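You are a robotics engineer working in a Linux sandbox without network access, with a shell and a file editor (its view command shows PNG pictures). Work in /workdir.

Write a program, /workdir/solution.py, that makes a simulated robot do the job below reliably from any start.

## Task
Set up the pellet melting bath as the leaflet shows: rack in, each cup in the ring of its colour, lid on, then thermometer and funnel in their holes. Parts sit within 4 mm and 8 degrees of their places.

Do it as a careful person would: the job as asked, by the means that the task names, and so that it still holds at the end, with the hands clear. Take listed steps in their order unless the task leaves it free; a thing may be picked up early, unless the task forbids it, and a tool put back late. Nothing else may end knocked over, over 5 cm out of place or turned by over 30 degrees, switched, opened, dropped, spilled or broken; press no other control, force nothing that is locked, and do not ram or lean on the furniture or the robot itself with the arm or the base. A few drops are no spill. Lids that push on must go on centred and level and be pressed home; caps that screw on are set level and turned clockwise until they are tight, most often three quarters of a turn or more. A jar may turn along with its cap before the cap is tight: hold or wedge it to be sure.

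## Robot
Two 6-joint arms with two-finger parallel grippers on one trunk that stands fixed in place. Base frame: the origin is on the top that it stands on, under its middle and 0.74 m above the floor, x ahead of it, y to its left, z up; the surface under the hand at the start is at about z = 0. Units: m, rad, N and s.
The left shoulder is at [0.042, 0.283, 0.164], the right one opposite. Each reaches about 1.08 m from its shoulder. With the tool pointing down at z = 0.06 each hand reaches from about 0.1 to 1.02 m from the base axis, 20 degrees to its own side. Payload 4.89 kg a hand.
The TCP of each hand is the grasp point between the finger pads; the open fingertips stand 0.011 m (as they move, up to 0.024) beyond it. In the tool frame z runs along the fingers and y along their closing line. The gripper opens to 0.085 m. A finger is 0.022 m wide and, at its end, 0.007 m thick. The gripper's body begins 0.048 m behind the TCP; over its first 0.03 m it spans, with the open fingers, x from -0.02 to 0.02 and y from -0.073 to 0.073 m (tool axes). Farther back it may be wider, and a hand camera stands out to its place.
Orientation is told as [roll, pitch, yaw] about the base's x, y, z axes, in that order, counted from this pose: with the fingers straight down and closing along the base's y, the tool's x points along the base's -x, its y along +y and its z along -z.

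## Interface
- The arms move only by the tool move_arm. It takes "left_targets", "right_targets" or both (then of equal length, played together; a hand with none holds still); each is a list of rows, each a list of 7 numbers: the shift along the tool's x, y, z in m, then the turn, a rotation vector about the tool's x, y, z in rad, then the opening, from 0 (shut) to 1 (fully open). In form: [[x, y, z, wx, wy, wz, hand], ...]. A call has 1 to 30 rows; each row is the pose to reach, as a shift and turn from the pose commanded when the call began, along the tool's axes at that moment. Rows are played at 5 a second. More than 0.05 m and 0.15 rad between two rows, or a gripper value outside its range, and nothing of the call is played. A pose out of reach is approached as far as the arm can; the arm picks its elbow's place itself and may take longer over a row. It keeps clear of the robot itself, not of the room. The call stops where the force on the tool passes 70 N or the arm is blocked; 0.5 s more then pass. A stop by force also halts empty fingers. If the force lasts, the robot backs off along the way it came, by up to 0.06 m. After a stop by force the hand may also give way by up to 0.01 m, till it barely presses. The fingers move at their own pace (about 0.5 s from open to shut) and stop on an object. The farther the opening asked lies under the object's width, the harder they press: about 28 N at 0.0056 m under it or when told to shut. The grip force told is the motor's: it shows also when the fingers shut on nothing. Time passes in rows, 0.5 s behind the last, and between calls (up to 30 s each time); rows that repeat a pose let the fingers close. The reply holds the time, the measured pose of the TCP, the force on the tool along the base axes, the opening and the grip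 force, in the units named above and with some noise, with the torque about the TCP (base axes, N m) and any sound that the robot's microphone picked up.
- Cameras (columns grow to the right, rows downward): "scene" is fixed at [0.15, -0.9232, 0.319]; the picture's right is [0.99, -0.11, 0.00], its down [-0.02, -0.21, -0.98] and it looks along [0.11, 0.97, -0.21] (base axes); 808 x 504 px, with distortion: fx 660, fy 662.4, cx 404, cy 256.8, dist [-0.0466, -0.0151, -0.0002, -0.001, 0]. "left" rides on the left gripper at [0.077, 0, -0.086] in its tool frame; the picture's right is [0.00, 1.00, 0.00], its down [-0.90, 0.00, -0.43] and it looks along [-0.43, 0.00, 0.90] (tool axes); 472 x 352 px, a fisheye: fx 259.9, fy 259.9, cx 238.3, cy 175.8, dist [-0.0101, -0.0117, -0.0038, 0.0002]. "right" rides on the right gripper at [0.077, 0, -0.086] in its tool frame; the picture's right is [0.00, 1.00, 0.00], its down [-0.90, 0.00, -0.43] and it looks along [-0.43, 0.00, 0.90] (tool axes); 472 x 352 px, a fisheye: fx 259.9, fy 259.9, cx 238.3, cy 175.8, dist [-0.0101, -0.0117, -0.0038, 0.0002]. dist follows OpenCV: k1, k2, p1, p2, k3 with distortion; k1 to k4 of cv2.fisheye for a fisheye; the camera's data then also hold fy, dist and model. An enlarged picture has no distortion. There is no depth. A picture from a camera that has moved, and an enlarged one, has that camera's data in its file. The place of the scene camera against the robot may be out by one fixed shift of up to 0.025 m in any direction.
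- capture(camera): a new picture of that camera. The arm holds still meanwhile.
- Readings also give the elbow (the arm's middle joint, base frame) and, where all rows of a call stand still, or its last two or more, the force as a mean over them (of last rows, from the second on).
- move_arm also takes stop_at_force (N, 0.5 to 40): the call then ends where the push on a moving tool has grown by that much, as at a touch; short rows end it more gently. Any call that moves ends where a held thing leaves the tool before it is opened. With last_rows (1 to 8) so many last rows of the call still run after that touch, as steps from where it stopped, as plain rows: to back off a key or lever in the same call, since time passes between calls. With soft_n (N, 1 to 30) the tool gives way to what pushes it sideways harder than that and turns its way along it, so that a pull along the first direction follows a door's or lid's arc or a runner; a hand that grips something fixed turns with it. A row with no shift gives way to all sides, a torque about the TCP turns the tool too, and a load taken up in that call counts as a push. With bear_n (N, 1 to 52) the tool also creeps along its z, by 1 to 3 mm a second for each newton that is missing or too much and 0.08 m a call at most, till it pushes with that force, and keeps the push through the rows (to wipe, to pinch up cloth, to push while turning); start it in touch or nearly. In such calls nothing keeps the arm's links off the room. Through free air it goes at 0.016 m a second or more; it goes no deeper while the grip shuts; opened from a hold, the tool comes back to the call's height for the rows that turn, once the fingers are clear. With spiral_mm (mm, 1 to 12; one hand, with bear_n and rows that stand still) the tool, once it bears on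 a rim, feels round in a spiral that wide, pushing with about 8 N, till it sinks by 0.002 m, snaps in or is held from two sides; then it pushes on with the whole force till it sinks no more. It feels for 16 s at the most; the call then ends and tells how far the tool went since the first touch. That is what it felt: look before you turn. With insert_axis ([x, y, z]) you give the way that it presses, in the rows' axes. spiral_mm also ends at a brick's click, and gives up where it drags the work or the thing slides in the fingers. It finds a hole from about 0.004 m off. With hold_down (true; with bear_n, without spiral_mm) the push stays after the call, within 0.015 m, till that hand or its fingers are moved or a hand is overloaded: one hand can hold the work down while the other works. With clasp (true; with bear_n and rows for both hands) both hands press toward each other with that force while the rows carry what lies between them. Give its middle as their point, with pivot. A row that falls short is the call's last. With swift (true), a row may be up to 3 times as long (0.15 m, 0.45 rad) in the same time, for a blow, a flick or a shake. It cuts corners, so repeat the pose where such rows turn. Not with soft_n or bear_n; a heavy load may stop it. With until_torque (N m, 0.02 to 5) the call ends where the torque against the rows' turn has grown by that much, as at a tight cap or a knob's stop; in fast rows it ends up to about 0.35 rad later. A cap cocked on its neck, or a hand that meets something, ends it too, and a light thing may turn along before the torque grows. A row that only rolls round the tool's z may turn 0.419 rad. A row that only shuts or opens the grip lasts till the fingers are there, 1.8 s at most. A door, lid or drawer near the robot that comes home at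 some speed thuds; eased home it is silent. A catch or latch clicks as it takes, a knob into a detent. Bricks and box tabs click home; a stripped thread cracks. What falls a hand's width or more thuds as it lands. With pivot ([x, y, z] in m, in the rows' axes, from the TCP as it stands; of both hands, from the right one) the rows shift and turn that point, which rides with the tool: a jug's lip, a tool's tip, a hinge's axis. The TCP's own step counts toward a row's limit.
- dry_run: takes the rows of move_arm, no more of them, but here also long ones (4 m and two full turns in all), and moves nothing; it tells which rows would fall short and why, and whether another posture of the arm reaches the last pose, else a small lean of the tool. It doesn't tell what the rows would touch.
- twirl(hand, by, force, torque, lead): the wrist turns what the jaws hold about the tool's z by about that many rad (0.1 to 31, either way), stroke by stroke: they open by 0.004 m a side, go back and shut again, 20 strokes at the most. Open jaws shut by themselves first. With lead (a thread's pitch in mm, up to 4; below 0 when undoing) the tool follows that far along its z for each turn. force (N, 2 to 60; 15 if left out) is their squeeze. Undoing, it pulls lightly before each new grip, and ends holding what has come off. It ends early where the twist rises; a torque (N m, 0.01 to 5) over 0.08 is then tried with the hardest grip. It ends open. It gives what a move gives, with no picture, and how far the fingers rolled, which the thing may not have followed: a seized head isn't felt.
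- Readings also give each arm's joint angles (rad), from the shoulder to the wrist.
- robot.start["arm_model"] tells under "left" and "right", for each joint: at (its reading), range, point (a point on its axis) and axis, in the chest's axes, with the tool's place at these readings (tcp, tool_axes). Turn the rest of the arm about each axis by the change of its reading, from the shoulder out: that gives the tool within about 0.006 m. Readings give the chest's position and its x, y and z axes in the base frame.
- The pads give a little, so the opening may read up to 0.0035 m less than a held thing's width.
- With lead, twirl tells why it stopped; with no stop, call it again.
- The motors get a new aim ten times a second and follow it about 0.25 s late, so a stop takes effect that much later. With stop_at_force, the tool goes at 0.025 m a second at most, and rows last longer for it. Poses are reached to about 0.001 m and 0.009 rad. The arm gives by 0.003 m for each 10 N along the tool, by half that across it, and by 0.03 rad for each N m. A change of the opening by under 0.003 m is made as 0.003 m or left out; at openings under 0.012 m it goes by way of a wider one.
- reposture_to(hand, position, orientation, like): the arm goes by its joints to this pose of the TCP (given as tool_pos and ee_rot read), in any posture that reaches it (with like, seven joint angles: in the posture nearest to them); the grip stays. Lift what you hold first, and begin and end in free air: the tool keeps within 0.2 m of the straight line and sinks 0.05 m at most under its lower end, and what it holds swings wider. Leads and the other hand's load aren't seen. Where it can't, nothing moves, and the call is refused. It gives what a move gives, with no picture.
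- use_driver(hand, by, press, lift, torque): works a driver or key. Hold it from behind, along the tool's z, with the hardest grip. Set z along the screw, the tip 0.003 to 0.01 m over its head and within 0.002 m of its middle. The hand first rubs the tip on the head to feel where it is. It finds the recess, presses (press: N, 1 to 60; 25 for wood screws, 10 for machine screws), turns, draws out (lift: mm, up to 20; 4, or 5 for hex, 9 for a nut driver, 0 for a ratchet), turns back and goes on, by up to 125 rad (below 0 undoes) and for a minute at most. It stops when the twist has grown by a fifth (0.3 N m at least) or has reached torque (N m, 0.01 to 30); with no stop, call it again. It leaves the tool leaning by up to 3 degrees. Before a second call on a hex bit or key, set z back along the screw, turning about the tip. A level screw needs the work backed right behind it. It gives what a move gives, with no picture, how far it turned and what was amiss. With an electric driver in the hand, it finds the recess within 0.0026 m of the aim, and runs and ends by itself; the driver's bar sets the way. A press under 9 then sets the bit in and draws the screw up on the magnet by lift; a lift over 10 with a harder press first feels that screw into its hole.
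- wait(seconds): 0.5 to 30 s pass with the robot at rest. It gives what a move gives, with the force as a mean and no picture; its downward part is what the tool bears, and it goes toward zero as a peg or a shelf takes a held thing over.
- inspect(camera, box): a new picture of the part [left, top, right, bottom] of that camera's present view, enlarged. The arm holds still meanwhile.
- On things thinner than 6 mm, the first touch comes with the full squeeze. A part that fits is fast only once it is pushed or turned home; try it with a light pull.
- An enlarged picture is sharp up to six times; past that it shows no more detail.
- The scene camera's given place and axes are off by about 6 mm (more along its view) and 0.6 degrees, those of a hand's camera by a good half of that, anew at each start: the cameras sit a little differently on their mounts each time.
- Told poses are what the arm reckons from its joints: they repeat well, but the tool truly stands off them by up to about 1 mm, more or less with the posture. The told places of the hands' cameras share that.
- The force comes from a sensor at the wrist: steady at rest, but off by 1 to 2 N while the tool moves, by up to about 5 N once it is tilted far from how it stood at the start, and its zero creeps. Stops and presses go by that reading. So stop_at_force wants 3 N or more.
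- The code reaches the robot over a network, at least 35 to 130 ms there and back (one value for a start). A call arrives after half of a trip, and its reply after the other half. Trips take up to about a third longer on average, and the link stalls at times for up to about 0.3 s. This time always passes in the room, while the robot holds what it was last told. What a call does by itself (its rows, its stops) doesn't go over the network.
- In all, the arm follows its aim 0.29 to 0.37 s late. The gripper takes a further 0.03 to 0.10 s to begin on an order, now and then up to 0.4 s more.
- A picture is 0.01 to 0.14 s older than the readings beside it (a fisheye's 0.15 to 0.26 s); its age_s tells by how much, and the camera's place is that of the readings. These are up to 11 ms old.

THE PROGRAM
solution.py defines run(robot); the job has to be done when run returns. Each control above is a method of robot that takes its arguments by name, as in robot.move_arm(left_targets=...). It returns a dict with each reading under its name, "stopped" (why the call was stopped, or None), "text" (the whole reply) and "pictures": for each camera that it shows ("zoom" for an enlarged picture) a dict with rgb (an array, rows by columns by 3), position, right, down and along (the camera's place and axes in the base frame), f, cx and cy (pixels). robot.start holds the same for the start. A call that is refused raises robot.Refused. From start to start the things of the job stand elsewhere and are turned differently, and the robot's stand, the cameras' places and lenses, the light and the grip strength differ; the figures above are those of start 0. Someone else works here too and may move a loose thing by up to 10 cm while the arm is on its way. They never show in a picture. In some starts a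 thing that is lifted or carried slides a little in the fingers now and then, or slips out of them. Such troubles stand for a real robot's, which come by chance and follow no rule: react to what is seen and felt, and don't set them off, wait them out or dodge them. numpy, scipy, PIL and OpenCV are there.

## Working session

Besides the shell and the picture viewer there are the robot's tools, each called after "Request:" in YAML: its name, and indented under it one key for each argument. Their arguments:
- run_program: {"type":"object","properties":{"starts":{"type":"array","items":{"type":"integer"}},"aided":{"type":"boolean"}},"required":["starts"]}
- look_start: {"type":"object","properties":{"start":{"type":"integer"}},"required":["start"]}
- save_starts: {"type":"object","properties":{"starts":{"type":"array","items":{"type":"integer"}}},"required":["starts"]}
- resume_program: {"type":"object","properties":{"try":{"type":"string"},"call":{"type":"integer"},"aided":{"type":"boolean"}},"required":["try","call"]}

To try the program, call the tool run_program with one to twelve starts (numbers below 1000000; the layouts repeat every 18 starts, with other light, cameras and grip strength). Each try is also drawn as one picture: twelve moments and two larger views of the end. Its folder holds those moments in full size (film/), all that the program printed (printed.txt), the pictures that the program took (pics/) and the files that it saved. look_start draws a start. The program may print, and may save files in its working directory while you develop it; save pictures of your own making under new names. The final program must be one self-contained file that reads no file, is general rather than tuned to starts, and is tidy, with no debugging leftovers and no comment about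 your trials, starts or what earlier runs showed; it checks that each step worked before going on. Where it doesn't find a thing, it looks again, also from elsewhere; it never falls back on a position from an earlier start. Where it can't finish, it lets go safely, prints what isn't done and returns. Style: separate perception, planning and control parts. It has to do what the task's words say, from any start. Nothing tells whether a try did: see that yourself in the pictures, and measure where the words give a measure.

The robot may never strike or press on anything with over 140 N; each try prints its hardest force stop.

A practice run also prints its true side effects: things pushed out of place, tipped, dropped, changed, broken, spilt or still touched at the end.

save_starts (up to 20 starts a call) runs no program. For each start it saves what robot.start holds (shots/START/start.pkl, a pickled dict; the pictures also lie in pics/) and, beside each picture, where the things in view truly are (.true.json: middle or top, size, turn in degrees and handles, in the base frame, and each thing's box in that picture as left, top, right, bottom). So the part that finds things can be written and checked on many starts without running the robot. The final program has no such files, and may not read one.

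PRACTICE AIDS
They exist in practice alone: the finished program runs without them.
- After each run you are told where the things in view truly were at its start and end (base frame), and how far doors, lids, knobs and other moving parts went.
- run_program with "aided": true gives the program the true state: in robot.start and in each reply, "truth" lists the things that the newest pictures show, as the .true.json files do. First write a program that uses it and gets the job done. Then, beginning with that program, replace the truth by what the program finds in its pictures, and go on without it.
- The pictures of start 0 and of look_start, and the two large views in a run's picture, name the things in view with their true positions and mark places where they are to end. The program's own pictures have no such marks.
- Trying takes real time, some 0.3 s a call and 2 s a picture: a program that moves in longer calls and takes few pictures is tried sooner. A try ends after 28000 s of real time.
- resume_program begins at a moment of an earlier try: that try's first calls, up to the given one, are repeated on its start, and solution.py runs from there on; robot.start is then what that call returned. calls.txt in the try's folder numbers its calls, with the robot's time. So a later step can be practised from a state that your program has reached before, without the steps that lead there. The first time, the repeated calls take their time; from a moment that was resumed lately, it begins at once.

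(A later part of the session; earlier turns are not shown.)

```bash
cd /workdir && cat src/12_things.py src/14_robot.py
```

```text
# An upright prism with rounded corners, hollow if it has a wall.
Solid = namedtuple("Solid", "pose half corner wall")


def block(centre, half, corner=0, wall=0, axes=np.eye(3)):
    """A solid from measures in millimetres."""
    return Solid(pose_of(np.multiply(centre, MM), axes), np.multiply(half, MM), corner * MM, wall * MM)


def rod(radius, bottom, top, x=0, y=0):
    return block((x, y, (bottom + top) / 2), (radius, radius, (top - bottom) / 2), radius)


def placed(solids, pose):
    return [solid._replace(pose=pose @ solid.pose) for solid in solids]


def solid_distance(solid, points):
    """Signed distance of points from a solid."""
    local = np.abs((points - solid.pose[:3, 3]) @ solid.pose[:3, :3]) - solid.half
    x, y, z = local[..., 0] + solid.corner, local[..., 1] + solid.corner, local[..., 2]
    side = np.hypot(np.maximum(x, 0), np.maximum(y, 0)) + np.minimum(np.maximum(x, y), 0) - solid.corner
    if solid.wall:
        side = np.abs(side + solid.wall / 2) - solid.wall / 2
    return np.hypot(np.maximum(side, 0), np.maximum(z, 0)) + np.minimum(np.maximum(side, z), 0)


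def skin_of(solids):
    """Points on the surfaces of solids."""
    points = []
    for solid in solids:
        x, y, z = solid.half
        rim = (circle((0, 0, 0), x, "plain", 16) if solid.corner >= max(x, y)
               else rounded_box((0, 0, 0), x, y, solid.corner, "plain", 20 * MM)).points
        points += [apply(solid.pose, rim + height * UP) for height in np.linspace(-z, z, 2 + int(z / 8 / MM))]
    return np.vstack(points)


class Model:
    """A thing's shape in its own frame: z up from its foot, x along its length.

    mark is the patch of paint that it is looked for by: paint, height of its middle, radius.
    """

    def __init__(self, solids, edges=(), lathe=None, mark=None, round_=False):
        self.solids, self.edges, self.lathe, self.round = solids, edges, lathe, round_
        self.skin = skin_of(solids)
        self.paint, height, radius = mark or ("plain", 0, 0)
        self.mark, self.mark_radius = height * MM * UP, radius * MM

    def outline(self, eye):
        """Its edges as seen from eye. The fixed ones lie on faces that look up."""
        facing = [edge for edge in self.edges if not self.round or unit(eye - edge.points[0])[2] > 0.3]
        return joined(*facing, *([self.lathe.silhouette(eye)] if self.lathe else []))


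def at(x=0, y=0, z=0):
    return np.array([x, y, z]) * MM


TABLE = block((500, 0, -50), (900, 1500, 50))
BOARD_TOP = 9 * MM
BOARD = Model(
    [block((0, -36, -4.5), (360, 110, 4.5)), block((-252.5, -108, 35), (66.5, 16, 35), 5)],
    [rounded_box(at(0, -36), 360 * MM, 110 * MM, 1 * MM, "wood", 20 * MM),
     rounded_box(at(-252.5, -108, 70), 66.4 * MM, 16 * MM, 5 * MM, "plain")])
# Beyond the board's right end stand another kit and its leaflet.
NEIGHBOURS = [block((700, 0, 20), (300, 170, 35)), block((720, 250, 130), (300, 140, 140))]

BATH = Model(
    [block((0, 0, 24), (98, 64, 24), 26, 4), block((0, 0, 2), (98, 64, 2), 26)],
    [rounded_box(at(z=48), 93.9 * MM, 59.9 * MM, 22.2 * MM, "green"),
     rounded_box(at(z=48), 97.85 * MM, 63.85 * MM, 26.2 * MM, "white")],
    mark=("green", 30, 55))

LEAFLET = Model(
    [block((0, -19, 132), (210, 153, 3), axes=turn((60.3 * DEG, 0, 0))), block((0, 60, 100), (210, 38, 100))],
    [line(at(-210, -96, 1), at(210, -96, 1), (0, -1, -1), "white", 8 * MM)]
    + [line(at(s * 210, -96, 1), at(s * 210, 55, 265), (s, 0, 0), "white", 12 * MM) for s in (-1, 1)])

# The thermometer's end is at -x, the funnel's at +x, as the leaflet shows them from left to right.
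RINGS = {"yellow": at(-36, 27), "black": at(36, 27), "white": at(-36, -27), "brown": at(36, -27)}
RING_PAINTS = {"yellow": "wood", "black": "plain", "white": "plain", "brown": "plain"}
RACK_PLATE = 29.5 * MM
RACK = Model(
    [block((0, 0, 28), (91, 57, 1.5), 19), rod(7, 29, 68)]
    + [rod(3, 0, 27, x, y) for x, y in product((-78, 78), (-44, 44))],
    [circle(RINGS[colour] + RACK_PLATE * UP, 25.65 * MM, paint, 28) for colour, paint in RING_PAINTS.items()]
    + [circle(at(-76, 0, 29.5), 5.75 * MM, "plain", 14), circle(at(76, 0, 29.5), 9.25 * MM, "plain", 18),
       rounded_box(at(z=29.5), 91 * MM, 56.9 * MM, 19.2 * MM, "plain", 12 * MM)],
    Lathe((0, 29.5, None), (7, 29.5, "red"), (7, 66.5, "red"), (5.5, 68, "red"), (0, 68, None)),
    mark=("red", 54, 9))

LID_TOP = 43.5 * MM
HOLES = {"thermometer": at(-76, 0, 43.5), "funnel": at(76, 0, 43.5)}
LID = Model(
    [block((0, 0, 26), (98, 64, 17.5), 26), block((0, 0, 5), (103, 69, 5), 31), rod(11, 43, 65)],
    [circle(HOLES["thermometer"], 11.2 * MM, "orange"), circle(HOLES["thermometer"], 5.3 * MM, "orange", 16, True),
     circle(HOLES["funnel"], 14.8 * MM, "blue"), circle(HOLES["funnel"], 8.9 * MM, "blue", 16, True),
     rounded_box(at(z=43.5), 97 * MM, 63 * MM, 25.4 * MM, "white", 12 * MM)],
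    Lathe((0, 43.5, None), (11, 43.5, "green"), (11, 64, "green"), (10, 65, "green"), (0, 65, None)),
    mark=("green", 58, 12))

STEM_WIDTH = 5 * MM
THERMOMETER = Model(
    [rod(2.5, 0, 66), rod(8, 66, 86), rod(19, 86, 97)],
    [circle(at(z=97), 17.3 * MM, "orange", 24, hole=True)],
    lathe=Lathe((0, 0, None), (2.5, 0, "steel"), (2.5, 66, "orange"), (8, 66, "orange"), (8, 86, "orange"),
                (17.5, 86, "orange"), (19, 87.5, "orange"), (19, 95.5, "orange"), (17.5, 97, "orange"), (0, 97, None)),
    mark=("orange", 87, 15), round_=True)

FUNNEL = Model(
    [rod(6, 0, 58), rod(14, 58, 66), rod(21, 66, 75), rod(25, 75, 94)],
    [circle(at(z=94), 23.6 * MM, "plain", 28, hole=True)],
    lathe=Lathe((0, 0, "blue"), (4.5, 0, "blue"), (6.1, 3.5, "blue"), (6.1, 58, "blue"), (12, 58, "blue"),
                (12, 61, "blue"), (25, 80.5, "blue"), (25, 94, "blue"), (0, 94, None)),
    mark=("blue", 83, 23), round_=True)


def cup_model(paint):
    return Model([rod(19, 0, 60)], [circle(at(z=60), 17.4 * MM, "plain", 20, hole=True)],
                 lathe=Lathe((0, 0, paint), (18, 0, paint), (19, 1.2, paint), (19, 60, paint), (0, 60, None)),
                 mark=(paint, 32, 22), round_=True)


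CUPS = {f"{colour} cup": colour for colour in RINGS}
MODELS = {"bath": BATH, "board": BOARD, "leaflet": LEAFLET, "rack": RACK, "lid": LID,
          "thermometer": THERMOMETER, "funnel": FUNNEL, **{name: cup_model(c) for name, c in CUPS.items()}}
PARTS = ["rack", *CUPS, "lid", "thermometer", "funnel"]


FULL_OPENING = 0.085
CAMERA_IN_TOOL = pose_of((0.077, 0, -0.086), np.array([[0, 1, 0], [-0.902, 0, -0.432], [-0.432, 0, 0.902]]).T)


def fingertip_depth(opening):
    """How far the fingertips stand beyond the TCP."""
    return np.sqrt(0.0575 ** 2 - (opening / 2 - 0.0057) ** 2) - 0.033


def lofted(near, far, step):
    """Points on a body between two rectangles, each given as (x0, x1, y0, y1, z) in millimetres."""
    near, far = np.array(near, float), np.array(far, float)
    sizes = near[1] - near[0], max(near[3] - near[2], far[3] - far[2]), abs(far[4] - near[4])
    shares = np.stack(np.meshgrid(*[np.linspace(0, 1, 2 + int(size / step)) for size in sizes]), -1).reshape(-1, 3)
    a, b, c = shares[(np.abs(shares - 0.5) > 0.499).any(1)].T
    x0, x1, y0, y1, z = (near + c[:, None] * (far - near)).T
    return np.stack([x0 + a * (x1 - x0), y0 + b * (y1 - y0), z], 1) * MM


def finger_pieces(opening):
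    """The fingers, their links and the palm, as convex sets of points in the tool frame."""
    face, tip = opening / 2 / MM, fingertip_depth(opening) / MM
    finger = [
        lofted((-11, 11, face, face + 7.5, tip), (-11, 11, face, face + 13.5, tip - 7), 5),
        lofted((-11, 11, face, face + 13.5, tip - 7), (-11, 11, face, face + 14, tip - 38), 7),
        lofted((-14, 14, face + 1, face + 16, tip - 38), (-19.5, 19.5, face, face + 32, tip - 53), 10),
        lofted((-19.5, 19.5, face, face + 32, tip - 53), (-19.5, 19.5, 5, 70, -88), 13)]
    palm = lofted((-20, 20, -22, 22, -48), (-30, 30, -42, 42, -95), 15)
    return finger + [piece * (1, -1, 1) for piece in finger] + [palm]


HAND_BODY = np.vstack([
    skin_of([rod(39, -145, -95)]),
    lofted((-57, -33, -17, 17, -80), (-57, -33, -17, 17, -126), 15),
    lofted((62, 92, -16, 16, -81), (66, 99, -16, 16, -121), 12),
    lofted((38, 66, -8, 8, -100), (38, 66, -8, 8, -128), 15)])


def hand_skin(opening):
    return np.vstack([HAND_BODY, *finger_pieces(opening)])


def capsule(a, b, radius):
    """A solid round the line from a to b that reaches radius past both."""
    length = np.linalg.norm(b - a)
    return Solid(pose_of((a + b) / 2, turn(swing(UP, unit(b - a)))),
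                 np.array([radius, radius, length / 2 + radius]), radius, 0)


# The trunk between the arms: its foot, its bracket and the mast that leans back from it.
TRUNK = [rod(48, 0, 70), block((-10, 0, 85), (75, 30, 20)), capsule(at(10, 0, 100), at(-220, 0, 800), 30 * MM)]


class ArmModel:
    """Kinematics of one arm in its elbow-up posture. Joint vectors hold the six joints that move."""

    UPPER, FORE, OFFSET, WRIST, TOOL = 0.425, 0.392, 0.134, 0.100, 0.242

    def __init__(self, model, chest):
        self.base = np.add(model["point"][0], chest)
        self.side = np.sign(model["axis"][0][2])
        self.limits = np.delete(model["range"], 2, 0) + (0.06, -0.06)

    def frames(self, q):
        """The normal of the arm's plane, elbow, forearm's end, wrist link's direction, tool pose."""
        out = heading(self.side * q[0])
        normal = np.array([-out[1], out[0], 0])
        upper, fore, link, ahead = (np.sin(a) * out + np.cos(a) * UP for a in (
            q[1], q[1] + q[2], q[1] + q[2] - q[3] + np.pi / 2, q[1] + q[2] - q[3] + np.pi))
        elbow = self.base + self.UPPER * upper
        end = elbow + self.FORE * fore
        z = np.sin(q[4]) * ahead + np.cos(q[4]) * self.side * normal
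        x = -link * np.cos(q[5]) - self.side * np.cross(z, link) * np.sin(q[5])
        tcp = end + self.side * self.OFFSET * normal + self.WRIST * link + self.TOOL * z
        return self.side * normal, elbow, end, link, pose_of(tcp, np.stack([x, np.cross(z, x), z], 1))

    def tool(self, q):
        return self.frames(q)[-1]

    def solve(self, pose):
        """The joints for a tool pose, or None where it is out of reach or near a singular posture."""
        x, z = pose[:3, 0], pose[:3, 2]
        wrist = pose[:3, 3] - self.TOOL * z - self.base
        distance = np.hypot(*wrist[:2])
        if distance < self.OFFSET + 0.035:
            return None
        bearing = np.arctan2(wrist[1], wrist[0]) - self.side * np.arcsin(self.OFFSET / distance)
        out = heading(bearing)
        normal = np.array([-out[1], out[0], 0])
        q5 = np.arccos(np.clip(self.side * z @ normal, -1, 1))
        link = unit(np.cross(z, normal))
        ahead, height = (wrist - self.WRIST * link) @ out, (wrist - self.WRIST * link)[2]
        cosine = (ahead ** 2 + height ** 2 - self.UPPER ** 2 - self.FORE ** 2) / (2 * self.UPPER * self.FORE)
        if abs(cosine) > 0.96 or np.sin(q5) < 0.35:
            return None
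        q3 = np.arccos(cosine)
        q2 = np.arctan2(ahead, height) - np.arctan2(self.FORE * np.sin(q3), self.UPPER + self.FORE * cosine)
        q4 = q2 + q3 + wrap(np.pi / 2 - np.arctan2(link @ out, link[2]))
        q6 = np.arctan2(-self.side * x @ np.cross(z, link), -x @ link)
        q = np.array([self.side * bearing, q2, q3, q4, q5, q6])
        return q if np.all((q > self.limits[:, 0]) & (q < self.limits[:, 1])) else None

    def links(self, q):
        """The links as (end, end, radius), from the shoulder's housing to the wrist."""
        side, elbow, end, link, tool = self.frames(q)
        offset, z = self.OFFSET * side, tool[:3, 2]
        wrist = end + offset + self.WRIST * link
        return [(self.base, self.base + 0.15 * side, 0.062), (self.base + offset, elbow + offset, 0.052),
                (elbow + 0.15 * side, elbow, 0.062), (elbow, end, 0.042), (end - 0.02 * side, end + offset, 0.042),
                (end + offset - 0.02 * link, wrist, 0.042), (wrist - 0.02 * z, wrist + 0.07 * z, 0.042)]

    def stand(self):
        x, y = self.base[:2] / MM
        return [rod(77, 0, 50, x, y), rod(63, 0, 230, x, y)]

    def solids(self, q):
        hand = [block((20, 0, -110), (80, 42, 35)), block((0, 0, -35), (22, 75, 58))]
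        return self.stand() + [capsule(*link) for link in self.links(q)] + placed(hand, self.tool(q))
```

```bash
cd /workdir && cat src/20_view.py src/22_search.py
```

```text
# ======================================================================================
# Perception
# ======================================================================================

class Camera:
    """What is learnt about a hand's camera: how it really sits, and its colour cast."""

    def __init__(self):
        self.mount = np.eye(4)
        self.grey = np.full(3, 128.0)

    def balance(self, views):
        """Take the colour of the table, the commonest grey in wide views, as the standard."""
        pixels = np.vstack([cv2.blur(view.picture["rgb"], (5, 5))[view.free > 0] for view in views]).astype(float)
        pixels = pixels[(pixels.max(1) > 35) & (pixels.max(1) < 240)]
        cast = np.ones(3)
        for limit in (0.35, 0.2, 0.12):
            even = pixels / cast
            grey = pixels[np.ptp(even, axis=1) < limit * even.max(1)]
            cast = np.median(grey / grey.mean(1, keepdims=True), 0)
        self.grey = cast * np.percentile(grey.mean(1), 40)


def paint_share(hsv, paint):
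    """How well colours match a paint, from 0 to 1."""
    share = 1.0
    for k, (a, b, c, d) in enumerate(PAINTS[paint]):
        x = hsv[..., k]
        share = share * np.clip(np.minimum((x - a) / (b - a), (d - x) / (d - c)), 0, 1)
    return share


class View:
    """One picture, with the means to look up points of the room in it."""

    def __init__(self, picture, camera, opening):
        self.picture, self.camera, self.opening = picture, camera, opening
        axes = np.stack([picture[k] for k in ("right", "down", "along")], 1)
        self.told = pose_of(picture["position"], Rotation.from_matrix(axes).as_matrix())
        self.fisheye = picture.get("model") == "fisheye"
        self.size = picture["rgb"].shape[1::-1]
        self.develop()

    def develop(self):
        """Take out the colour cast; keep colours for edge finding and the paints' shares."""
        raw = cv2.GaussianBlur(self.picture["rgb"].astype(np.float32), (0, 0), 0.7)
        glare = np.clip((raw.min(2, keepdims=True) - 215) / 30, 0, 1)
        rgb = raw / self.camera.grey.astype(np.float32)
        self.rgb = rgb + glare * (rgb.mean(2, keepdims=True) - rgb)
        hsv = cv2.cvtColor(self.rgb, cv2.COLOR_RGB2HSV)
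        hsv[..., 0] -= 360 * (hsv[..., 0] > 300)
        hsv[..., 1] *= hsv[..., 2] / (hsv[..., 2] + 0.04)
        self.shares = np.stack([paint_share(hsv, paint) for paint in PAINTS], 2).astype(np.float32)
        self.free = self.clear_of_fingers()

    def clear_of_fingers(self):
        """The pixels that show the room: not the hand itself, the frame's edge or the lens's dark corners."""
        free = np.zeros(self.size[::-1], np.uint8)
        free[1:-1, 1:-1] = 1
        if self.fisheye:
            rows, columns = np.indices(free.shape)
            free[np.hypot(columns - self.picture["cx"], rows - self.picture["cy"]) > self.picture["f"]] = 0
        tool = self.told @ inverse(CAMERA_IN_TOOL)
        for piece in finger_pieces(self.opening):
            pixels = np.clip(self.project(apply(tool, piece)), -9999, 9999).astype(np.int32)
            cv2.fillConvexPoly(free, cv2.convexHull(pixels), 0)
        return cv2.erode(free, np.ones((5, 5), np.uint8))

    @property
    def pose(self):
        return self.told @ self.camera.mount

    @property
    def eye(self):
        return self.pose[:3, 3]

    def project(self, points):
        local, picture = apply(inverse(self.pose), points), self.picture
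        if self.fisheye:
            radius = np.maximum(np.hypot(local[..., 0], local[..., 1]), 1e-9)
            angle = np.minimum(np.arctan2(radius, local[..., 2]), 1.3)
            scale = angle * np.polyval([*picture["dist"][::-1], 1], angle ** 2) / radius
        else:
            scale = 1 / np.maximum(local[..., 2], 1e-6)
        focal = picture["f"], picture.get("fy", picture["f"])
        return local[..., :2] * scale[..., None] * focal + (picture["cx"], picture["cy"])

    def cells(self, points):
        """Row and column of the pixel that shows each point."""
        pixels = np.clip(np.rint(self.project(points)), 0, np.subtract(self.size, 1)).astype(int)
        return pixels[..., 1], pixels[..., 0]

    def sees(self, points):
        return self.free[self.cells(points)] > 0

    def colours(self, points):
        pixels = self.project(points).astype(np.float32)
        flat = pixels.reshape(-1, pixels.shape[-2], 2)
        found = cv2.remap(self.rgb, flat, None, cv2.INTER_CUBIC, borderMode=cv2.BORDER_REPLICATE)
        return found.reshape(*pixels.shape[:-1], 3)

    def pixel_size(self, point):
        return float(np.linalg.norm(point - self.eye)) / self.picture["f"]


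def colour_step(a, b):
    """How much two colours differ, relative to their brightness; hue counts double."""
    change = a - b
    grey = change.mean(-1, keepdims=True)
    size = np.sqrt(grey[..., 0] ** 2 + 4 * ((change - grey) ** 2).mean(-1))
    return size / (0.25 + 0.375 * (a + b).mean(-1))


def edge_evidence(step, inside, outside, paint):
    """From 0 to 1: is there an edge, and does the right paint end at it?"""
    match = np.where(paint >= PAINT_INDEX["steel"], 0.8, 0.12 + 0.88 * inside * (1 - 0.8 * outside))
    return step ** 2 / (step ** 2 + 0.12 ** 2) * match


def seen_outline(model, pose, view):
    """A model's outline in the base frame; outward is square to the edge and to the sight line."""
    local = model.outline(apply(inverse(pose), view.eye))
    points, along = apply(pose, local.points), local.along @ pose[:3, :3].T
    across = unit(np.cross(along, points - view.eye))
    side = np.sign(np.sum(across * (local.outward @ pose[:3, :3].T), 1))
    return Outline(points, along, across * side[:, None], local.paint)


def edge_profiles(view, outline, count, step):
    """Slope of the colour and evidence of an edge at count steps to both sides of an outline."""
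    pixel = view.pixel_size(outline.points.mean(0))
    gap = int(np.clip(round(1.5 * pixel / step), 1, 3))
    offsets = np.arange(-count - 2 * gap, count + 2 * gap + 1) * step
    samples = outline.points[:, None] + offsets[:, None] * outline.outward[:, None]
    colours = sum(view.colours(samples + k * pixel * outline.along[:, None]) for k in (-1.5, 0, 1.5)) / 3
    shares = view.shares[(*view.cells(samples), outline.paint[:, None])]

    def near(values, shift):
        return values[:, 2 * gap + shift:len(offsets) - 2 * gap + shift]

    slope = np.linalg.norm(near(colours, 1) - near(colours, -1), axis=-1)
    return slope, edge_evidence(colour_step(near(colours, -gap), near(colours, gap)),
                                near(shares, -2 * gap), near(shares, 2 * gap), outline.paint[:, None])


def find_edges(view, outline, reach):
    """Search across an outline for its edges: how far out each lies, and its evidence."""
    step = max(0.5 * view.pixel_size(outline.points.mean(0)), reach / 16)
    count = max(round(reach / step), 3)
    slope, evidence = edge_profiles(view, outline, count, step)
    stem = outline.paint == PAINT_INDEX["steel"]
    if stem.any():
        # The shiny stem has streaks, so an edge of it counts only together with the opposite one.
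        opposite = subset(outline._replace(points=outline.points - STEM_WIDTH * outline.outward), stem)
        far_slope, far_evidence = edge_profiles(view, opposite, count, step)
        slope[stem], evidence[stem] = np.sqrt(slope[stem] * far_slope), np.sqrt(evidence[stem] * far_evidence)
    evidence[:, [0, -1]] = 0
    evidence[:, 1:-1] *= (slope[:, 1:-1] >= slope[:, :-2]) & (slope[:, 1:-1] > slope[:, 2:])
    places = np.arange(-count, count + 1)
    merit = evidence * (0.5 + 0.5 * slope / (slope.max(1, keepdims=True) + 1e-9))
    best = np.clip(np.argmax(merit * np.exp(-0.7 * (places / count) ** 2), 1), 1, 2 * count - 1)
    rows = np.arange(len(best))
    before, peak, after = (slope[rows, best + k] for k in (-1, 0, 1))
    fraction = np.clip(0.5 * (after - before) / np.maximum(2 * peak - before - after, 1e-9), -0.5, 0.5)
    return (places[best] + fraction) * step, evidence[rows, best]


def hidden(points, eye, solids):
    """Which points the solids hide from the eye."""
    blocked = np.zeros(len(points), bool)
    centre = points.mean(0)
    spread = np.linalg.norm(points - centre, axis=1).max()
    shares = np.linspace(0.012, 1, 60)[:, None] ** 1.5
    for solid in solids:
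        near = solid_distance(solid, centre + shares * (eye - centre)) < spread + 10 * MM
        if near.any():
            blocked |= (solid_distance(solid, points + shares[near, None] * (eye - points)) < -0.5 * MM).any(0)
    return blocked


def visible_outline(model, pose, view, others=()):
    outline = seen_outline(model, pose, view)
    return subset(outline, view.sees(outline.points) & ~hidden(outline.points, view.eye, others))


def lever_rows(outline, about):
    return np.hstack([outline.outward, np.cross(outline.points - about, outline.outward)])


def edge_weights(view, outline, evidence):
    """Neighbouring edges share their errors, so a picture counts as a limited number of them."""
    error = 0.3 * view.pixel_size(outline.points.mean(0)) + 0.1 * MM
    return evidence / error ** 2 * min(1.0, 40 / len(evidence))


def solve_robustly(rows, offsets, weights, scale, prior, pull):
    """Least squares that discounts stray edges; the prior draws the answer toward pull."""
    answer = np.zeros(rows.shape[1])
    for _ in range(4):
        trust = weights / (1 + ((offsets - rows @ answer) / scale) ** 2) ** 2
        answer = np.linalg.solve(rows.T @ (rows * trust[:, None]) + prior,
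                                 rows.T @ (trust * offsets) + prior @ pull)
    return answer


def doubt(shift, turn_, axes=np.eye(3)):
    """A prior from the spreads of a pose along and about some axes, in millimetres and degrees."""
    prior = np.zeros((6, 6))
    for part, spread in ((slice(0, 3), np.multiply(shift, MM)), (slice(3, 6), np.multiply(turn_, DEG))):
        prior[part, part] = axes @ np.diag(np.ones(3) / spread ** 2) @ axes.T
    return prior


def pose_gap(pose, wanted, centre):
    """Shift of a thing's point and turn that take it from pose to wanted."""
    return np.r_[apply(wanted, centre) - apply(pose, centre), turn_vector(wanted[:3, :3] @ pose[:3, :3].T)]


def stepped(pose, step, centre):
    return shifted(turned(pose, step[3:6], apply(pose, centre)), step[:3])


def fit_pose(model, start, views, prior, reach, others=(), expected=None):
    """Lay a model on the pictures' edges, searching ever nearer to its outline."""
    pose, expected = start, start if expected is None else expected
    finest = max(0.8 * MM, 1.5 * min(view.pixel_size(start[:3, 3]) for view in views))
    for reach in np.r_[np.geomspace(max(reach, finest), finest, 7), finest]:
        equations = []
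        for view in views:
            outline = visible_outline(model, pose, view, others)
            if len(outline.points) >= 8:
                offsets, evidence = find_edges(view, outline, reach)
                equations.append((lever_rows(outline, apply(pose, model.mark)), offsets,
                                  edge_weights(view, outline, evidence)))
        if not equations:
            break
        step = solve_robustly(*map(np.concatenate, zip(*equations)), reach, prior,
                              pose_gap(pose, expected, model.mark))
        pose = stepped(pose, step, model.mark)
    return pose


def agreement(model, pose, views, others=()):
    """From 0 to 1: how much of the model's outline the pictures bear out. None if it isn't in view."""
    total = count = 0
    for view in views:
        outline = visible_outline(model, pose, view, others)
        if len(outline.points) >= 8:
            slack = 0.5 * MM + view.pixel_size(pose[:3, 3])
            offsets, evidence = find_edges(view, outline, 1.5 * slack)
            total += np.sum(evidence * np.exp(-0.5 * (offsets / slack) ** 2))
            count += len(offsets)
    return total / max(count, 30 * len(views)) if count else None


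def calibrate(camera, views, bath):
    """Find how a camera sits on its hand from views of the bath; returns the bath's pose."""
    prior = np.zeros((12, 12))
    prior[:6, :6], prior[6:, 6:] = doubt((20, 20, 1), (0.2, 0.2, 10)), doubt((3, 3, 4), 0.3)
    expected = level_pose((*bath[:2, 3], BOARD_TOP), yaw_of(bath))
    for reach in np.array([12, 9, 7, 5, 4, 3, 2, 1.5, 1.2, 1.2]) * MM:
        equations = []
        for view in views:
            outline = visible_outline(BATH, bath, view)
            if reach > 3.5 * MM:
                outline = subset(outline, outline.paint == PAINT_INDEX["green"])
            if len(outline.points) >= 8:
                offsets, evidence = find_edges(view, outline, reach)
                moved = lever_rows(outline, view.eye).reshape(-1, 2, 3) @ view.pose[:3, :3]
                equations.append((np.hstack([lever_rows(outline, apply(bath, BATH.mark)), -moved.reshape(-1, 6)]),
                                  offsets, edge_weights(view, outline, evidence)))
        pull = np.r_[pose_gap(bath, expected, BATH.mark), -camera.mount[:3, 3], -turn_vector(camera.mount[:3, :3])]
        step = solve_robustly(*map(np.concatenate, zip(*equations)), reach, prior, pull)
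        bath = stepped(bath, step, BATH.mark)
        camera.mount = camera.mount @ pose_of(step[6:9], turn(step[9:]))
    return bath


def grid_of(*axes):
    return np.stack(np.meshgrid(*axes, indexing="ij"), -1)


def span(limit, step):
    """From -limit to limit millimetres, in metres."""
    return np.arange(-limit, limit + step / 2, step) * MM


class PaintMap:
    """How strongly wide views agree on each paint at each point above the table."""

    STEP = 5 * MM

    def __init__(self, views):
        self.points = grid_of(np.arange(0.04, 0.66, self.STEP), np.arange(-0.72, 0.56, self.STEP),
                              np.arange(0.015, 0.125, 0.01))
        total, weights = 0, 0
        for view in views:
            cells = view.cells(self.points)
            steepness = -unit(self.points - view.eye)[..., 2]
            weight = (view.free[cells] * steepness ** 4).astype(np.float32)[..., None]
            total, weights = total + weight * view.shares[cells], weights + weight
        self.shares = total / (weights + 0.15)

    def share(self, paint, point):
        near = np.linalg.norm(self.points - point, axis=-1) < 15 * MM
        return float(self.shares[near][:, PAINT_INDEX[paint]].mean()) if near.any() else 0.0

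    def spots(self, model, others, count):
        """The likeliest places of a model's mark, outside of known solids."""
        share = self.shares[..., PAINT_INDEX[model.paint]] ** 2
        size = model.mark_radius / self.STEP
        strength = (ndimage.gaussian_filter(share, (0.5 * size, 0.5 * size, 0.7))
                    - 0.8 * ndimage.gaussian_filter(share, (1.3 * size, 1.3 * size, 0.7)))
        peaks = (strength == ndimage.maximum_filter(strength, (5, 5, 5))) & (strength > 0.015)
        points = self.points[peaks][np.argsort(-strength[peaks])]
        for solid in others:
            points = points[solid_distance(solid, points) > 0.2 * model.mark_radius]
        chosen = []
        for point in points:
            if len(chosen) < count and all(np.linalg.norm((point - p) * (1, 1, 0.4)) > 0.015 for p in chosen):
                chosen.append(point)
        return chosen


def cup_spots(views, others, count=10):
    """Where wide views show a circle as wide and as high as a standing cup's rim, the clearest first."""
    step = 1.5 * MM
    points = grid_of(np.arange(0.04, 0.66, step), np.arange(-0.72, 0.56, step), [0.066])[:, :, 0]
    total, weights = 0, 0.15
    for view in views:
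        colours = view.colours(points)
        dx, dy = (cv2.Sobel(colours, -1, *order) / (0.25 + colours.mean(2, keepdims=True)) for order in ((0, 1), (1, 0)))
        bearing = np.stack([(dx * dx - dy * dy).sum(2), 2 * (dx * dy).sum(2)]) / ((dx * dx + dy * dy).sum(2) + 0.4)
        weight = view.sees(points) * unit(view.eye - points)[..., 2] ** 4
        total, weights = total + weight * bearing, weights + weight
    x, y = np.mgrid[-16:17, -16:17] * step
    ring, angle = np.exp(-0.5 * ((np.hypot(x, y) - 18.5 * MM) / step) ** 2), 2 * np.arctan2(y, x)
    strength = sum(cv2.filter2D(layer / weights, -1, ring * wave(angle) / ring.sum())
                   for layer, wave in zip(total, (np.cos, np.sin)))
    peaks = (strength == ndimage.maximum_filter(strength, 17)) & (strength > 0.12)
    spots = points[peaks][np.argsort(-strength[peaks])] - 25 * MM * UP
    for solid in others:
        spots = spots[solid_distance(solid, spots) > 12 * MM]
    return list(spots[:count])


def directions(tilts, step):
    """Axes for a round thing at the given tilts from upright, about step degrees apart."""
    found = []
    for tilt in np.multiply(tilts, DEG):
        count = max(1, round(360 * np.sin(tilt) / step))
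        found += [turn(tilt * heading(k * 2 * np.pi / count)) for k in range(count)]
    return found


def yaws(first, last, step):
    return [turn(angle * DEG * UP) for angle in np.arange(first, last, step)]


ATTITUDES = {"bath": yaws(-180, 0, 4), "leaflet": yaws(-120, -59, 3), "rack": yaws(0, 360, 4), "lid": yaws(0, 360, 4),
             "thermometer": directions((0, 17, 35, 53, 70, 85, 100), 15),
             "funnel": directions((0, 25, 50, 72, 90), 20),
             **{name: directions((0, 30, 60, 90), 25) for name in CUPS}}


def nearest_views(views, point, count=3):
    """The views that show a point best."""
    showing = [view for view in views if view.sees(point)]
    return sorted(showing, key=lambda view: view.pixel_size(point) / unit(view.eye - point)[2] ** 2)[:count]


def rough_poses(model, views, spot, attitudes, shifts, margin, count=3):
    """Try a model at each attitude and shift of its mark from a spot; the best (score, pose) first."""
    tried = []
    for axes in attitudes:
        pose = pose_of(spot - axes @ model.mark, axes)
        total = seen = 1e-9
        for view in views:
            outline = seen_outline(model, pose, view)
            outline = subset(outline, slice(None, None, 1 + len(outline.points) // 70))
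            points = outline.points + shifts[:, None]
            inner, outer = (view.cells(points + s * margin * outline.outward) for s in (-1, 1))
            evidence = edge_evidence(colour_step(view.rgb[inner], view.rgb[outer]),
                                     view.shares[(*inner, outline.paint)], view.shares[(*outer, outline.paint)],
                                     outline.paint)
            weight = view.free[outer] * np.where(outline.paint == PAINT_INDEX["steel"], 0.3, 1.0)
            total, seen = total + (evidence * weight).sum(1), seen + weight.sum(1) + 5
        scores = total / seen
        tried.append((float(np.max(scores)), shifted(pose, shifts[np.argmax(scores)])))
    return sorted(tried, key=lambda entry: -entry[0])[:count]


def overlap(model, pose, others):
    """How deep a thing at this pose would be in the table or in other things."""
    points, own = apply(pose, model.skin), placed(model.solids, pose)
    depth = 0.0
    for solid in [TABLE, *others]:
        distances = solid_distance(solid, points)
        depth = max(depth, -distances.min())
        if solid is not TABLE and distances.min() < 4 * MM:
            theirs = skin_of([solid])
            depth = max(depth, *(-solid_distance(mine, theirs).min() for mine in own))
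    return depth


Sighting = namedtuple("Sighting", "score pose")
NEARBY = grid_of(span(8, 4), span(8, 4), span(16, 8)).reshape(-1, 3)
LOOSE = doubt(15, 12)


def best_fit(name, views, spot, others, attitudes=None):
    """The pose near a spot that explains the pictures best."""
    model = MODELS[name]
    found = []
    for _, pose in rough_poses(model, views, spot, attitudes or ATTITUDES[name], NEARBY, 2.5 * MM):
        pose = fit_pose(model, pose, views, LOOSE, 5 * MM, others)
        penalty = 30 * max(0.0, overlap(model, pose, others) - 5 * MM)
        found.append(Sighting((agreement(model, pose, views, others) or 0) - penalty, pose))
    return max(found, key=lambda sighting: sighting.score)


def search_part(name, views, paint_map, rims, others):
    """Where a part may be in wide views, the likeliest first."""
    trials = [(spot, ATTITUDES[name]) for spot in paint_map.spots(MODELS[name], others, 6)]
    if name in CUPS:
        trials = [(spot, [np.eye(3)]) for spot in rims if paint_map.share(CUPS[name], spot) > 0.2] + trials
    found = []
    for spot, attitudes in trials:
        near = nearest_views(views, spot)
        if near and all(np.linalg.norm(apply(s.pose, MODELS[name].mark) - spot) > 0.02 or s.score < 0.4 for s in found):
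            found.append(best_fit(name, near, spot, others, attitudes))
            if found[-1].score > 0.6:
                break
    return sorted(found, key=lambda sighting: -sighting.score)


def search_standing(name, views, spot, reach):
    """A large thing that stands level, within reach millimetres of a spot."""
    model = MODELS[name]
    shifts = grid_of(span(reach, 7), span(reach, 7), [0]).reshape(-1, 3)
    found = []
    for _, pose in rough_poses(model, views, spot, ATTITUDES[name], shifts, 5 * MM):
        pose = fit_pose(model, pose, views, doubt((30, 30, 0.3), (0.05, 0.05, 10)), 10 * MM)
        found.append(Sighting(agreement(model, pose, views) or 0, pose))
    return max(found, key=lambda sighting: sighting.score)


def search_bath(views):
    spots = PaintMap(views).spots(BATH, [], 2)
    found = [search_standing("bath", nearest_views(views, spot) or views,
                             np.r_[spot[:2], BOARD_TOP] + BATH.mark, 63) for spot in spots]
    return max(found, key=lambda sighting: sighting.score, default=None)
```

```bash
cd /workdir && cat dev/lib.py dev/t1.py dev/base.py dev/tab.py dev/pk.py dev/mont.py; cat solution.py | tail -50; ls runs runs/008_start21 shots/0 shots/0/pics; cat shots/0/pics/*scene.true.json
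```

```text
import sys,glob,pickle,time,os,json
sys.path.insert(0,'/workdir/dev')
from pk import load,bgr
from mont import montage
for _f in sorted(glob.glob('/workdir/src/*.py')): exec(compile(open(_f).read(),_f,'exec'))
np.set_printoptions(precision=2,suppress=True,linewidth=200)
TRUE={'rack':'cup rack','lid':'bath lid','thermometer':'dial thermometer','funnel':'filling funnel','bath':'melting bath','leaflet':'bath leaflet',**{n:n.replace(' cup',' pellet cup') for n in CUPS}}
MID={'rack':34,'lid':32.5,'thermometer':48.5,'funnel':47,'bath':24,'leaflet':132.5,**{n:30 for n in CUPS}}
def draw(model,pose,view,k=1,im=None,col=(255,0,255),others=()):
    if im is None: im=cv2.resize(bgr(view.picture),None,fx=k,fy=k,interpolation=cv2.INTER_CUBIC)
    o=visible_outline(model,pose,view,others)
    for u,v in view.project(o.points):
        if 0<u<2000 and 0<v<2000: cv2.circle(im,(int(round((u+.5)*k-.5)),int(round((v+.5)*k-.5))),1 if k>1 or not view.fisheye else 0,col,-1)
    return im
def err(name,pose,T):
    t=T.get(TRUE[name])
    if t is None: return 'no truth'
    d=(apply(pose,(0,0,MID[name]*MM))-t['centre'])/MM
    s=f"d={d.round(1)} tilt {tilt_of(pose)/DEG:.1f}/{t['tilt']}"
    if not MODELS[name].round: s+=f" dyaw {wrap(yaw_of(pose)-t['yaw']*DEG)/DEG:.1f}"
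    return s
exec(open('/workdir/dev/lib.py').read())
ims=[]
for D in sys.argv[1:]:
    D+='/'; T=pickle.load(open(D+'truth.p','rb')); cams={h:Camera() for h in 'RL'}
    V=lambda n:View(load(D+n),cams[n.split('_')[1][0]],0.085)
    sv=[V(n) for n in('S_R0','S_R1','S_L1','S_L0')]
    cams['R'].balance(sv[:2]); cams['L'].balance(sv[2:]); [v.develop() for v in sv]
    t=time.time(); b=search_bath(sv); print(D,cams['R'].grey,cams['L'].grey,'bath %.2f'%b.score,err('bath',b.pose,T),'%.1fs'%(time.time()-t))
    for h in 'RL':
        p=calibrate(cams[h],[V(f'Z_{h}{i}') for i in range(3)]+[v for v in sv if v.camera is cams[h]],b.pose); print(' cal',err('bath',p,T),cams[h].mount[:3,3]/MM)
    [v.develop() for v in sv]
    W={'bath':p}
    W['board']=fit_pose(BOARD,p,sv,doubt((5,5,.3),(.05,.05,2)),6*MM); print(' board',(W['board'][:3,3]-p[:3,3])/MM,agreement(BOARD,W['board'],sv))
    t=time.time(); s=search_standing('leaflet',sv,apply(p,(0,.23,-.009)),150); W['leaflet']=s.pose; print(' leaflet %.2f'%s.score,err('leaflet',s.pose,T),'%.1fs'%(time.time()-t))
    pm=PaintMap(sv); t=time.time(); rims=cup_spots(sv,[]); print(' rims',np.array(rims)[:,:2].round(3).tolist(),'%.1fs'%(time.time()-t))
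    for n in ['lid','rack','funnel','thermometer',*CUPS]:
        others=[s for k,p in W.items() for s in placed(MODELS[k].solids,p)]+placed(NEIGHBOURS,W['board'])+TRUNK+[rod(77,0,230,60,420),rod(77,0,230,60,-420)]
        t=time.time(); f=search_part(n,sv,pm,[r for r in rims if min(solid_distance(o,r) for o in others)>.012],others)
        if f: W[n]=f[0].pose
        print(' ',n,[round(float(s.score),2) for s in f],err(n,f[0].pose,T) if f else '','%.1fs'%(time.time()-t))
    tz=[V(f'TZ_L{i}') for i in range(2)]; others=[s for k,p in W.items() if k!='thermometer' for s in placed(MODELS[k].solids,p)]
    t=time.time(); s=best_fit('thermometer',tz,apply(W['thermometer'],THERMOMETER.mark),others); print('  close %.2f'%s.score,err('thermometer',s.pose,T),'%.1fs'%(time.time()-t))
    ims+=[draw(THERMOMETER,s.pose,v,others=others) for v in tz]
    for v in []:
        im=None
        for n,p in W.items(): im=draw(MODELS[n],p,v,2,im)
        im[cv2.resize(v.free,None,fx=2,fy=2)==0]//=2
        ims.append(im)
montage(ims,4,'/workdir/dev/m.png')
import numpy as np, cv2, pickle
from scipy.spatial.transform import Rotation as Rot
R0 = np.diag([-1.0, 1.0, -1.0])
def rot_of(rpy): return Rot.from_euler('xyz', rpy).as_matrix() @ R0
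def rpy_of(R): return Rot.from_matrix(R @ R0).as_euler('xyz')
def down(yaw=0, pitch=0, roll=0): return rot_of(np.radians([roll, pitch, yaw]))
class Bot:
    def __init__(s, robot):
        s.r = robot; s.last = robot.start; s.grip = {'left': 1.0, 'right': 1.0}; s.n = 0
    def pose(s, h):
        return np.array(s.last[h + '_tool_pos']), rot_of(s.last[h + '_ee_rot'])
    def rows(s, h, p, R, g, step=0.04, ang=0.13):
        p0, Ra = s.pose(h)
        d = Ra.T @ (np.array(p) - p0); w = Rot.from_matrix(Ra.T @ R).as_rotvec()
        n = int(max(1, np.ceil(np.linalg.norm(d) / step), np.ceil(np.linalg.norm(w) / ang)))
        return [list(d * k / n) + list(w * k / n) + [g] for k in range(1, n + 1)]
    def go(s, h, p, R=None, g=None, step=0.04, ang=0.13, hold=0, **kw):
        if R is None: R = s.pose(h)[1]
        if g is not None: s.grip[h] = g
        while True:
            rows = s.rows(h, p, R, s.grip[h], step, ang)
            rows += [rows[-1]] * hold
            s.last = s.r.move_arm(**{h + '_targets': [[float(x) for x in r] for r in rows[:30]]}, **kw)
            if len(rows) <= 30 or s.last['stopped']: break
        if s.last['stopped']: print('STOP', s.last['stopped'])
        return s.last
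    def save(s, name, rep, key):
        pic = dict(rep['pictures'][key]); 
        pic['reads'] = {k: v for k, v in rep.items() if k not in ('pictures', 'text', 'arm_model')}
        pickle.dump(pic, open(name + '.pkl', 'wb'))
        return pic
    def cap(s, cam, name):
        return s.save(name, s.r.capture(camera=cam), cam)
    def zoom(s, cam, box, name):
        return s.save(name, s.r.inspect(camera=cam, box=box), 'zoom')
    def project(s, cam, P):
        pic = s.campic[cam]
        d = np.array(P, float) - pic['position']
        x, y, z = d @ pic['right'], d @ pic['down'], d @ pic['along']
        r = np.hypot(x, y); th = np.arctan2(r, z); k = pic['dist']
        td = th * (1 + k[0]*th**2 + k[1]*th**4 + k[2]*th**6 + k[3]*th**8)
        return pic['cx'] + pic['f'] * td * x / r, pic['cy'] + pic['f'] * td * y / r, np.linalg.norm(d)
    def shot(s, cam, name):
        if not hasattr(s, 'campic'): s.campic = {}
        s.campic[cam] = s.cap(cam, name)
    def zoomat(s, cam, P, size, name):
        u, v, d = s.project(cam, P)
        h = max(size / d * 260 / 2, 39)
        u = min(max(u, h), 472 - h); v = min(max(v, h), 352 - h)
        return s.zoom(cam, [int(u - h), int(v - h), int(u + h), int(v + h)], name)
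    def view(s, h, target, yaw, pitch, dist, up=8, **kw):
        R = down(yaw, pitch)
        a = np.radians(25.6 - up)
        d = R @ np.array([-np.sin(a), 0, np.cos(a)])
        cam = np.array(target) - d * dist
        return s.go(h, cam - R @ np.array([0.077, 0, -0.086]), R, **kw)
import json,pickle,sys
for i in map(int,sys.argv[1:]):
    T={}
    for c in ['scene','left','right']:
        for t in json.load(open(f'shots/{i}/pics/000_{c}.true.json'))['things']: T[t['name']]=t
    s=f'{i}: '
    for n,k in [('melting bath','bath'),('bath lid','lid'),('cup rack','rack'),('dial thermometer','th'),('filling funnel','fu'),('bath leaflet','leaf'),('white pellet cup','W'),('brown pellet cup','Br'),('yellow pellet cup','Y'),('black pellet cup','K')]:
        if n in T:
            t=T[n]; c=t['centre']
            s+=f"{k}({c[0]*1000:.0f},{c[1]*1000:.0f},{c[2]*1000:.0f}"+(f" y{t['yaw']:.0f}" if len(k)>2 or k=='th' or t['tilt']>0 else '')+(f" t{t['tilt']}" if t['tilt'] else '')+") "
        else: s+=f'{k}(-) '
    print(s)
import sys,pickle,cv2,numpy as np
sys.path.insert(0,'/workdir/dev')
from mont import montage
def load(f): return pickle.load(open(f if f.endswith('.pkl') else f+'.pkl','rb'))
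def bgr(p): return np.ascontiguousarray(p['rgb'][:,:,::-1])
if __name__=='__main__':
    d=sys.argv[1]; cols=int(sys.argv[2]); rot=int(sys.argv[3])
    ims=[bgr(load(d+'/'+n)) for n in sys.argv[4:]]
    if rot: ims=[np.ascontiguousarray(i[::-1,::-1]) for i in ims]
    montage(ims,cols,'/workdir/dev/m.png')
import sys, cv2, numpy as np
def montage(ims, cols, out=None, h=None):
    if h: ims=[cv2.resize(i,(int(i.shape[1]*h/i.shape[0]),h),interpolation=cv2.INTER_AREA if h<i.shape[0] else cv2.INTER_CUBIC) for i in ims]
    H=max(i.shape[0] for i in ims); W=max(i.shape[1] for i in ims)
    rows=(len(ims)+cols-1)//cols
    M=np.zeros((rows*H,cols*W,3),np.uint8)
    for k,i in enumerate(ims):
        if i.ndim==2: i=cv2.cvtColor(i,cv2.COLOR_GRAY2BGR)
        M[k//cols*H:k//cols*H+i.shape[0],k%cols*W:k%cols*W+i.shape[1]]=i
    if out: cv2.imwrite(out,M)
    return M
if __name__=='__main__':
    montage([cv2.imread(f) for f in sys.argv[4:]],int(sys.argv[2]),sys.argv[1],int(sys.argv[3]))
        h = max(size / d * 260 / 2, 39)
        u = min(max(u, h), 472 - h); v = min(max(v, h), 352 - h)
        return s.zoom(cam, [int(u - h), int(v - h), int(u + h), int(v + h)], name)
    def view(s, h, target, yaw, pitch, dist, up=8, **kw):
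        R = down(yaw, pitch)
        a = np.radians(25.6 - up)
        d = R @ np.array([-np.sin(a), 0, np.cos(a)])
        cam = np.array(target) - d * dist
        return s.go(h, cam - R @ np.array([0.077, 0, -0.086]), R, **kw)
def run(robot):
    b = Bot(robot)
    for h in ('left', 'right'):
        p, R = b.pose(h); b.go(h, [p[0] - 0.02, p[1], 0.4], R)
    b.go('left', [0.38, 0.4, 0.36], down(0, 15))
    B = [0.346, -0.105, 0.055]
    for h, H, s in (('right', 'R', 1), ('left', 'L', -1)):
        for i, (yaw, pitch, dist) in enumerate([(0, 15, 0.42), (0, -20, 0.36), (0, 10, 0.19), (-90, -20, 0.24), (-90, -10, 0.4), (0, 0, 0.3), (90, -15, 0.26)]):
            b.view(h, B, yaw * s, pitch, dist, hold=3)
            b.shot(h, f'{H}{i}'); b.zoomat(h, B, 0.24, f'{H}bath{i}')
            if i == 0:
                b.zoom(h, [86, 50, 386, 350], f'{H}fing')
            if i in (1, 3, 4) and h == 'right':
                b.zoomat(h, [0.346, -0.35, 0.05], 0.24, f'Rlid{i}')
        if h == 'right':
            b.go(h, [0.35, -0.2, 0.33], down(0, 0))
            for i, (yaw, pitch, dist) in enumerate([(0, 10, 0.18), (-90, -25, 0.2), (0, 10, 0.35)]):
                b.view(h, [0.346, -0.35, 0.05], yaw, pitch, dist, hold=3)
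                b.shot(h, f'RL{i}'); b.zoomat(h, [0.346, -0.35, 0.05], 0.22, f'Rlid{i + 5}')
            b.go(h, [0.38, -0.42, 0.36], down(0, 15))
    b.go('left', [0.35, 0.1, 0.33], down(0, 0))
    K = [0.35, 0.13, 0.04]
    for i, (yaw, pitch, dist) in enumerate([(0, 10, 0.19), (0, 10, 0.36), (90, -20, 0.25), (0, 0, 0.25), (-90, -35, 0.22), (-150, -20, 0.25)]):
        b.view('left', K if i < 4 else [0.29, 0.2, 0.04], yaw, pitch, dist, hold=3)
        b.shot('left', f'LK{i}')
        b.zoomat('left', K, 0.21, f'Lrack{i}')
        b.zoomat('left', [0.285, 0.247, 0.016], 0.12, f'Lth{i}')
        b.zoomat('left', [0.238, 0.14, 0.08], 0.17, f'Lhold{i}')
    b.go('left', [0.33, 0.2, 0.25], down(-90, 0))
    b.go('left', [0.238, 0.1, 0.2], down(-90, 0))
    b.go('left', [0.238, 0.1, 0.115], down(-90, 0), stop_at_force=10)
    b.go('left', [0.238, 0.1, 0.115], down(-90, 0), g=0, hold=3)
    b.go('left', [0.238, 0.1, 0.22], down(-90, 0), step=0.02)
    b.go('left', [0.35, 0.1, 0.25], down(-90, 0), hold=3)
    b.shot('left', 'Lheld'); b.zoomat('left', [0.35, 0.1, 0.21], 0.12, 'Lheldz')
    b.go('right', [0.35, -0.15, 0.3], down(90, 0))
    b.view('right', [0.35, 0.1, 0.23], 90, -64, 0.25, hold=3)
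    b.shot('right', 'Rfun'); b.zoomat('right', [0.35, 0.1, 0.21], 0.11, 'Rfunz')
    b.zoomat('right', [0.35, 0.1, 0.30], 0.2, 'Rgrip')
    b.go('left', [0.35, 0.1, 0.25], down(0, 0), hold=3)
    b.shot('right', 'Rfun2'); b.zoomat('right', [0.33, 0.1, 0.31], 0.22, 'Rgrip2')
runs:
002_start14
004_start4
005_start4
006_start3
007_start11
007_start7
008_start21

runs/008_start21:
L0.pkl
L1.pkl
L2.pkl
L3.pkl
L4.pkl
L5.pkl
L6.pkl
LK0.pkl
LK1.pkl
LK2.pkl
LK3.pkl
LK4.pkl
LK5.pkl
Lbath0.pkl
Lbath1.pkl
Lbath2.pkl
Lbath3.pkl
Lbath4.pkl
Lbath5.pkl
Lbath6.pkl
Lfing.pkl
Lheld.pkl
Lheldz.pkl
Lhold0.pkl
Lhold1.pkl
Lhold2.pkl
Lhold3.pkl
Lhold4.pkl
Lhold5.pkl
Lrack0.pkl
Lrack1.pkl
Lrack2.pkl
Lrack3.pkl
Lrack4.pkl
Lrack5.pkl
Lth0.pkl
Lth1.pkl
Lth2.pkl
Lth3.pkl
Lth4.pkl
Lth5.pkl
R0.pkl
R1.pkl
R2.pkl
R3.pkl
R4.pkl
R5.pkl
R6.pkl
RL0.pkl
RL1.pkl
RL2.pkl
Rbath0.pkl
Rbath1.pkl
Rbath2.pkl
Rbath3.pkl
Rbath4.pkl
Rbath5.pkl
Rbath6.pkl
Rfing.pkl
Rfun.pkl
Rfun2.pkl
Rfunz.pkl
Rgrip.pkl
Rgrip2.pkl
Rlid1.pkl
Rlid3.pkl
Rlid4.pkl
Rlid5.pkl
Rlid6.pkl
Rlid7.pkl
calls.txt
film
film.png
mount.p
pics
printed.txt
solution.py

shots/0:
pics
start.pkl

shots/0/pics:
000_left.json
000_left.png
000_left.true.json
000_right.json
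000_right.png
000_right.true.json
000_scene.json
000_scene.png
000_scene.true.json
{"time_s": 0.0, "things": [{"name": "cup rack", "centre": [0.377, 0.183, 0.039], "size": [0.182, 0.114, 0.068], "yaw": 81.0, "tilt": 3, "foot_top_z": [-0.001, 0.078], "box": [423, 254, 492, 293]}, {"name": "white pellet cup", "centre": [0.248, -0.119, 0.039], "size": [0.038, 0.038, 0.06], "yaw": -87.0, "tilt": 0, "foot_top_z": [0.009, 0.07], "box": [388, 303, 418, 357]}, {"name": "brown pellet cup", "centre": [0.212, -0.03, 0.039], "size": [0.038, 0.038, 0.06], "yaw": -112.0, "tilt": 0, "foot_top_z": [0.009, 0.07], "box": [357, 287, 384, 335]}, {"name": "yellow pellet cup", "centre": [0.212, -0.411, 0.039], "size": [0.038, 0.038, 0.06], "yaw": -97.0, "tilt": 0, "foot_top_z": [0.009, 0.07], "box": [380, 397, 425, 482]}, {"name": "black pellet cup", "centre": [0.205, -0.247, 0.039], "size": [0.038, 0.038, 0.06], "yaw": 36.0, "tilt": 0, "foot_top_z": [0.009, 0.07], "box": [360, 336, 396, 400]}, {"name": "bath lid", "centre": [0.346, -0.35, 0.042], "size": [0.206, 0.138, 0.065], "yaw": -90.0, "tilt": 0, "foot_top_z": [0.009, 0.074], "box": [447, 353, 635, 491]}, {"name": "dial thermometer", "centre": [0.25, 0.227, 0.015], "size": [0.038, 0.038, 0.097], "yaw": 4.0, "tilt": 85, "foot_top_z": [-0.011, 0.042], "box": [359, 266, 396, 292]}, {"name": "filling funnel", "centre": [0.238, 0.1, 0.068], "size": [0.05, 0.05, 0.094], "yaw": -90.0, "tilt": 0, "foot_top_z": [0.021, 0.115], "box": [365, 238, 396, 264]}, {"name": "bath leaflet", "centre": [0.587, -0.149, 0.133], "size": [0.42, 0.193, 0.265], "yaw": -84.0, "tilt": 0, "foot_top_z": [0.0, 0.265], "box": [527, 145, 818, 438]}, {"name": "melting bath", "centre": [0.346, -0.105, 0.033], "size": [0.196, 0.128, 0.048], "yaw": -90.0, "tilt": 0, "foot_top_z":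 [0.009, 0.057], "box": [419, 291, 541, 373]}, {"name": "bath board", "centre": [0.31, -0.105, 0.04], "size": [0.72, 0.22, 0.079], "yaw": -90.0, "tilt": 0, "foot_top_z": [0.0, 0.079], "box": [353, 253, 659, 516]}]}
```

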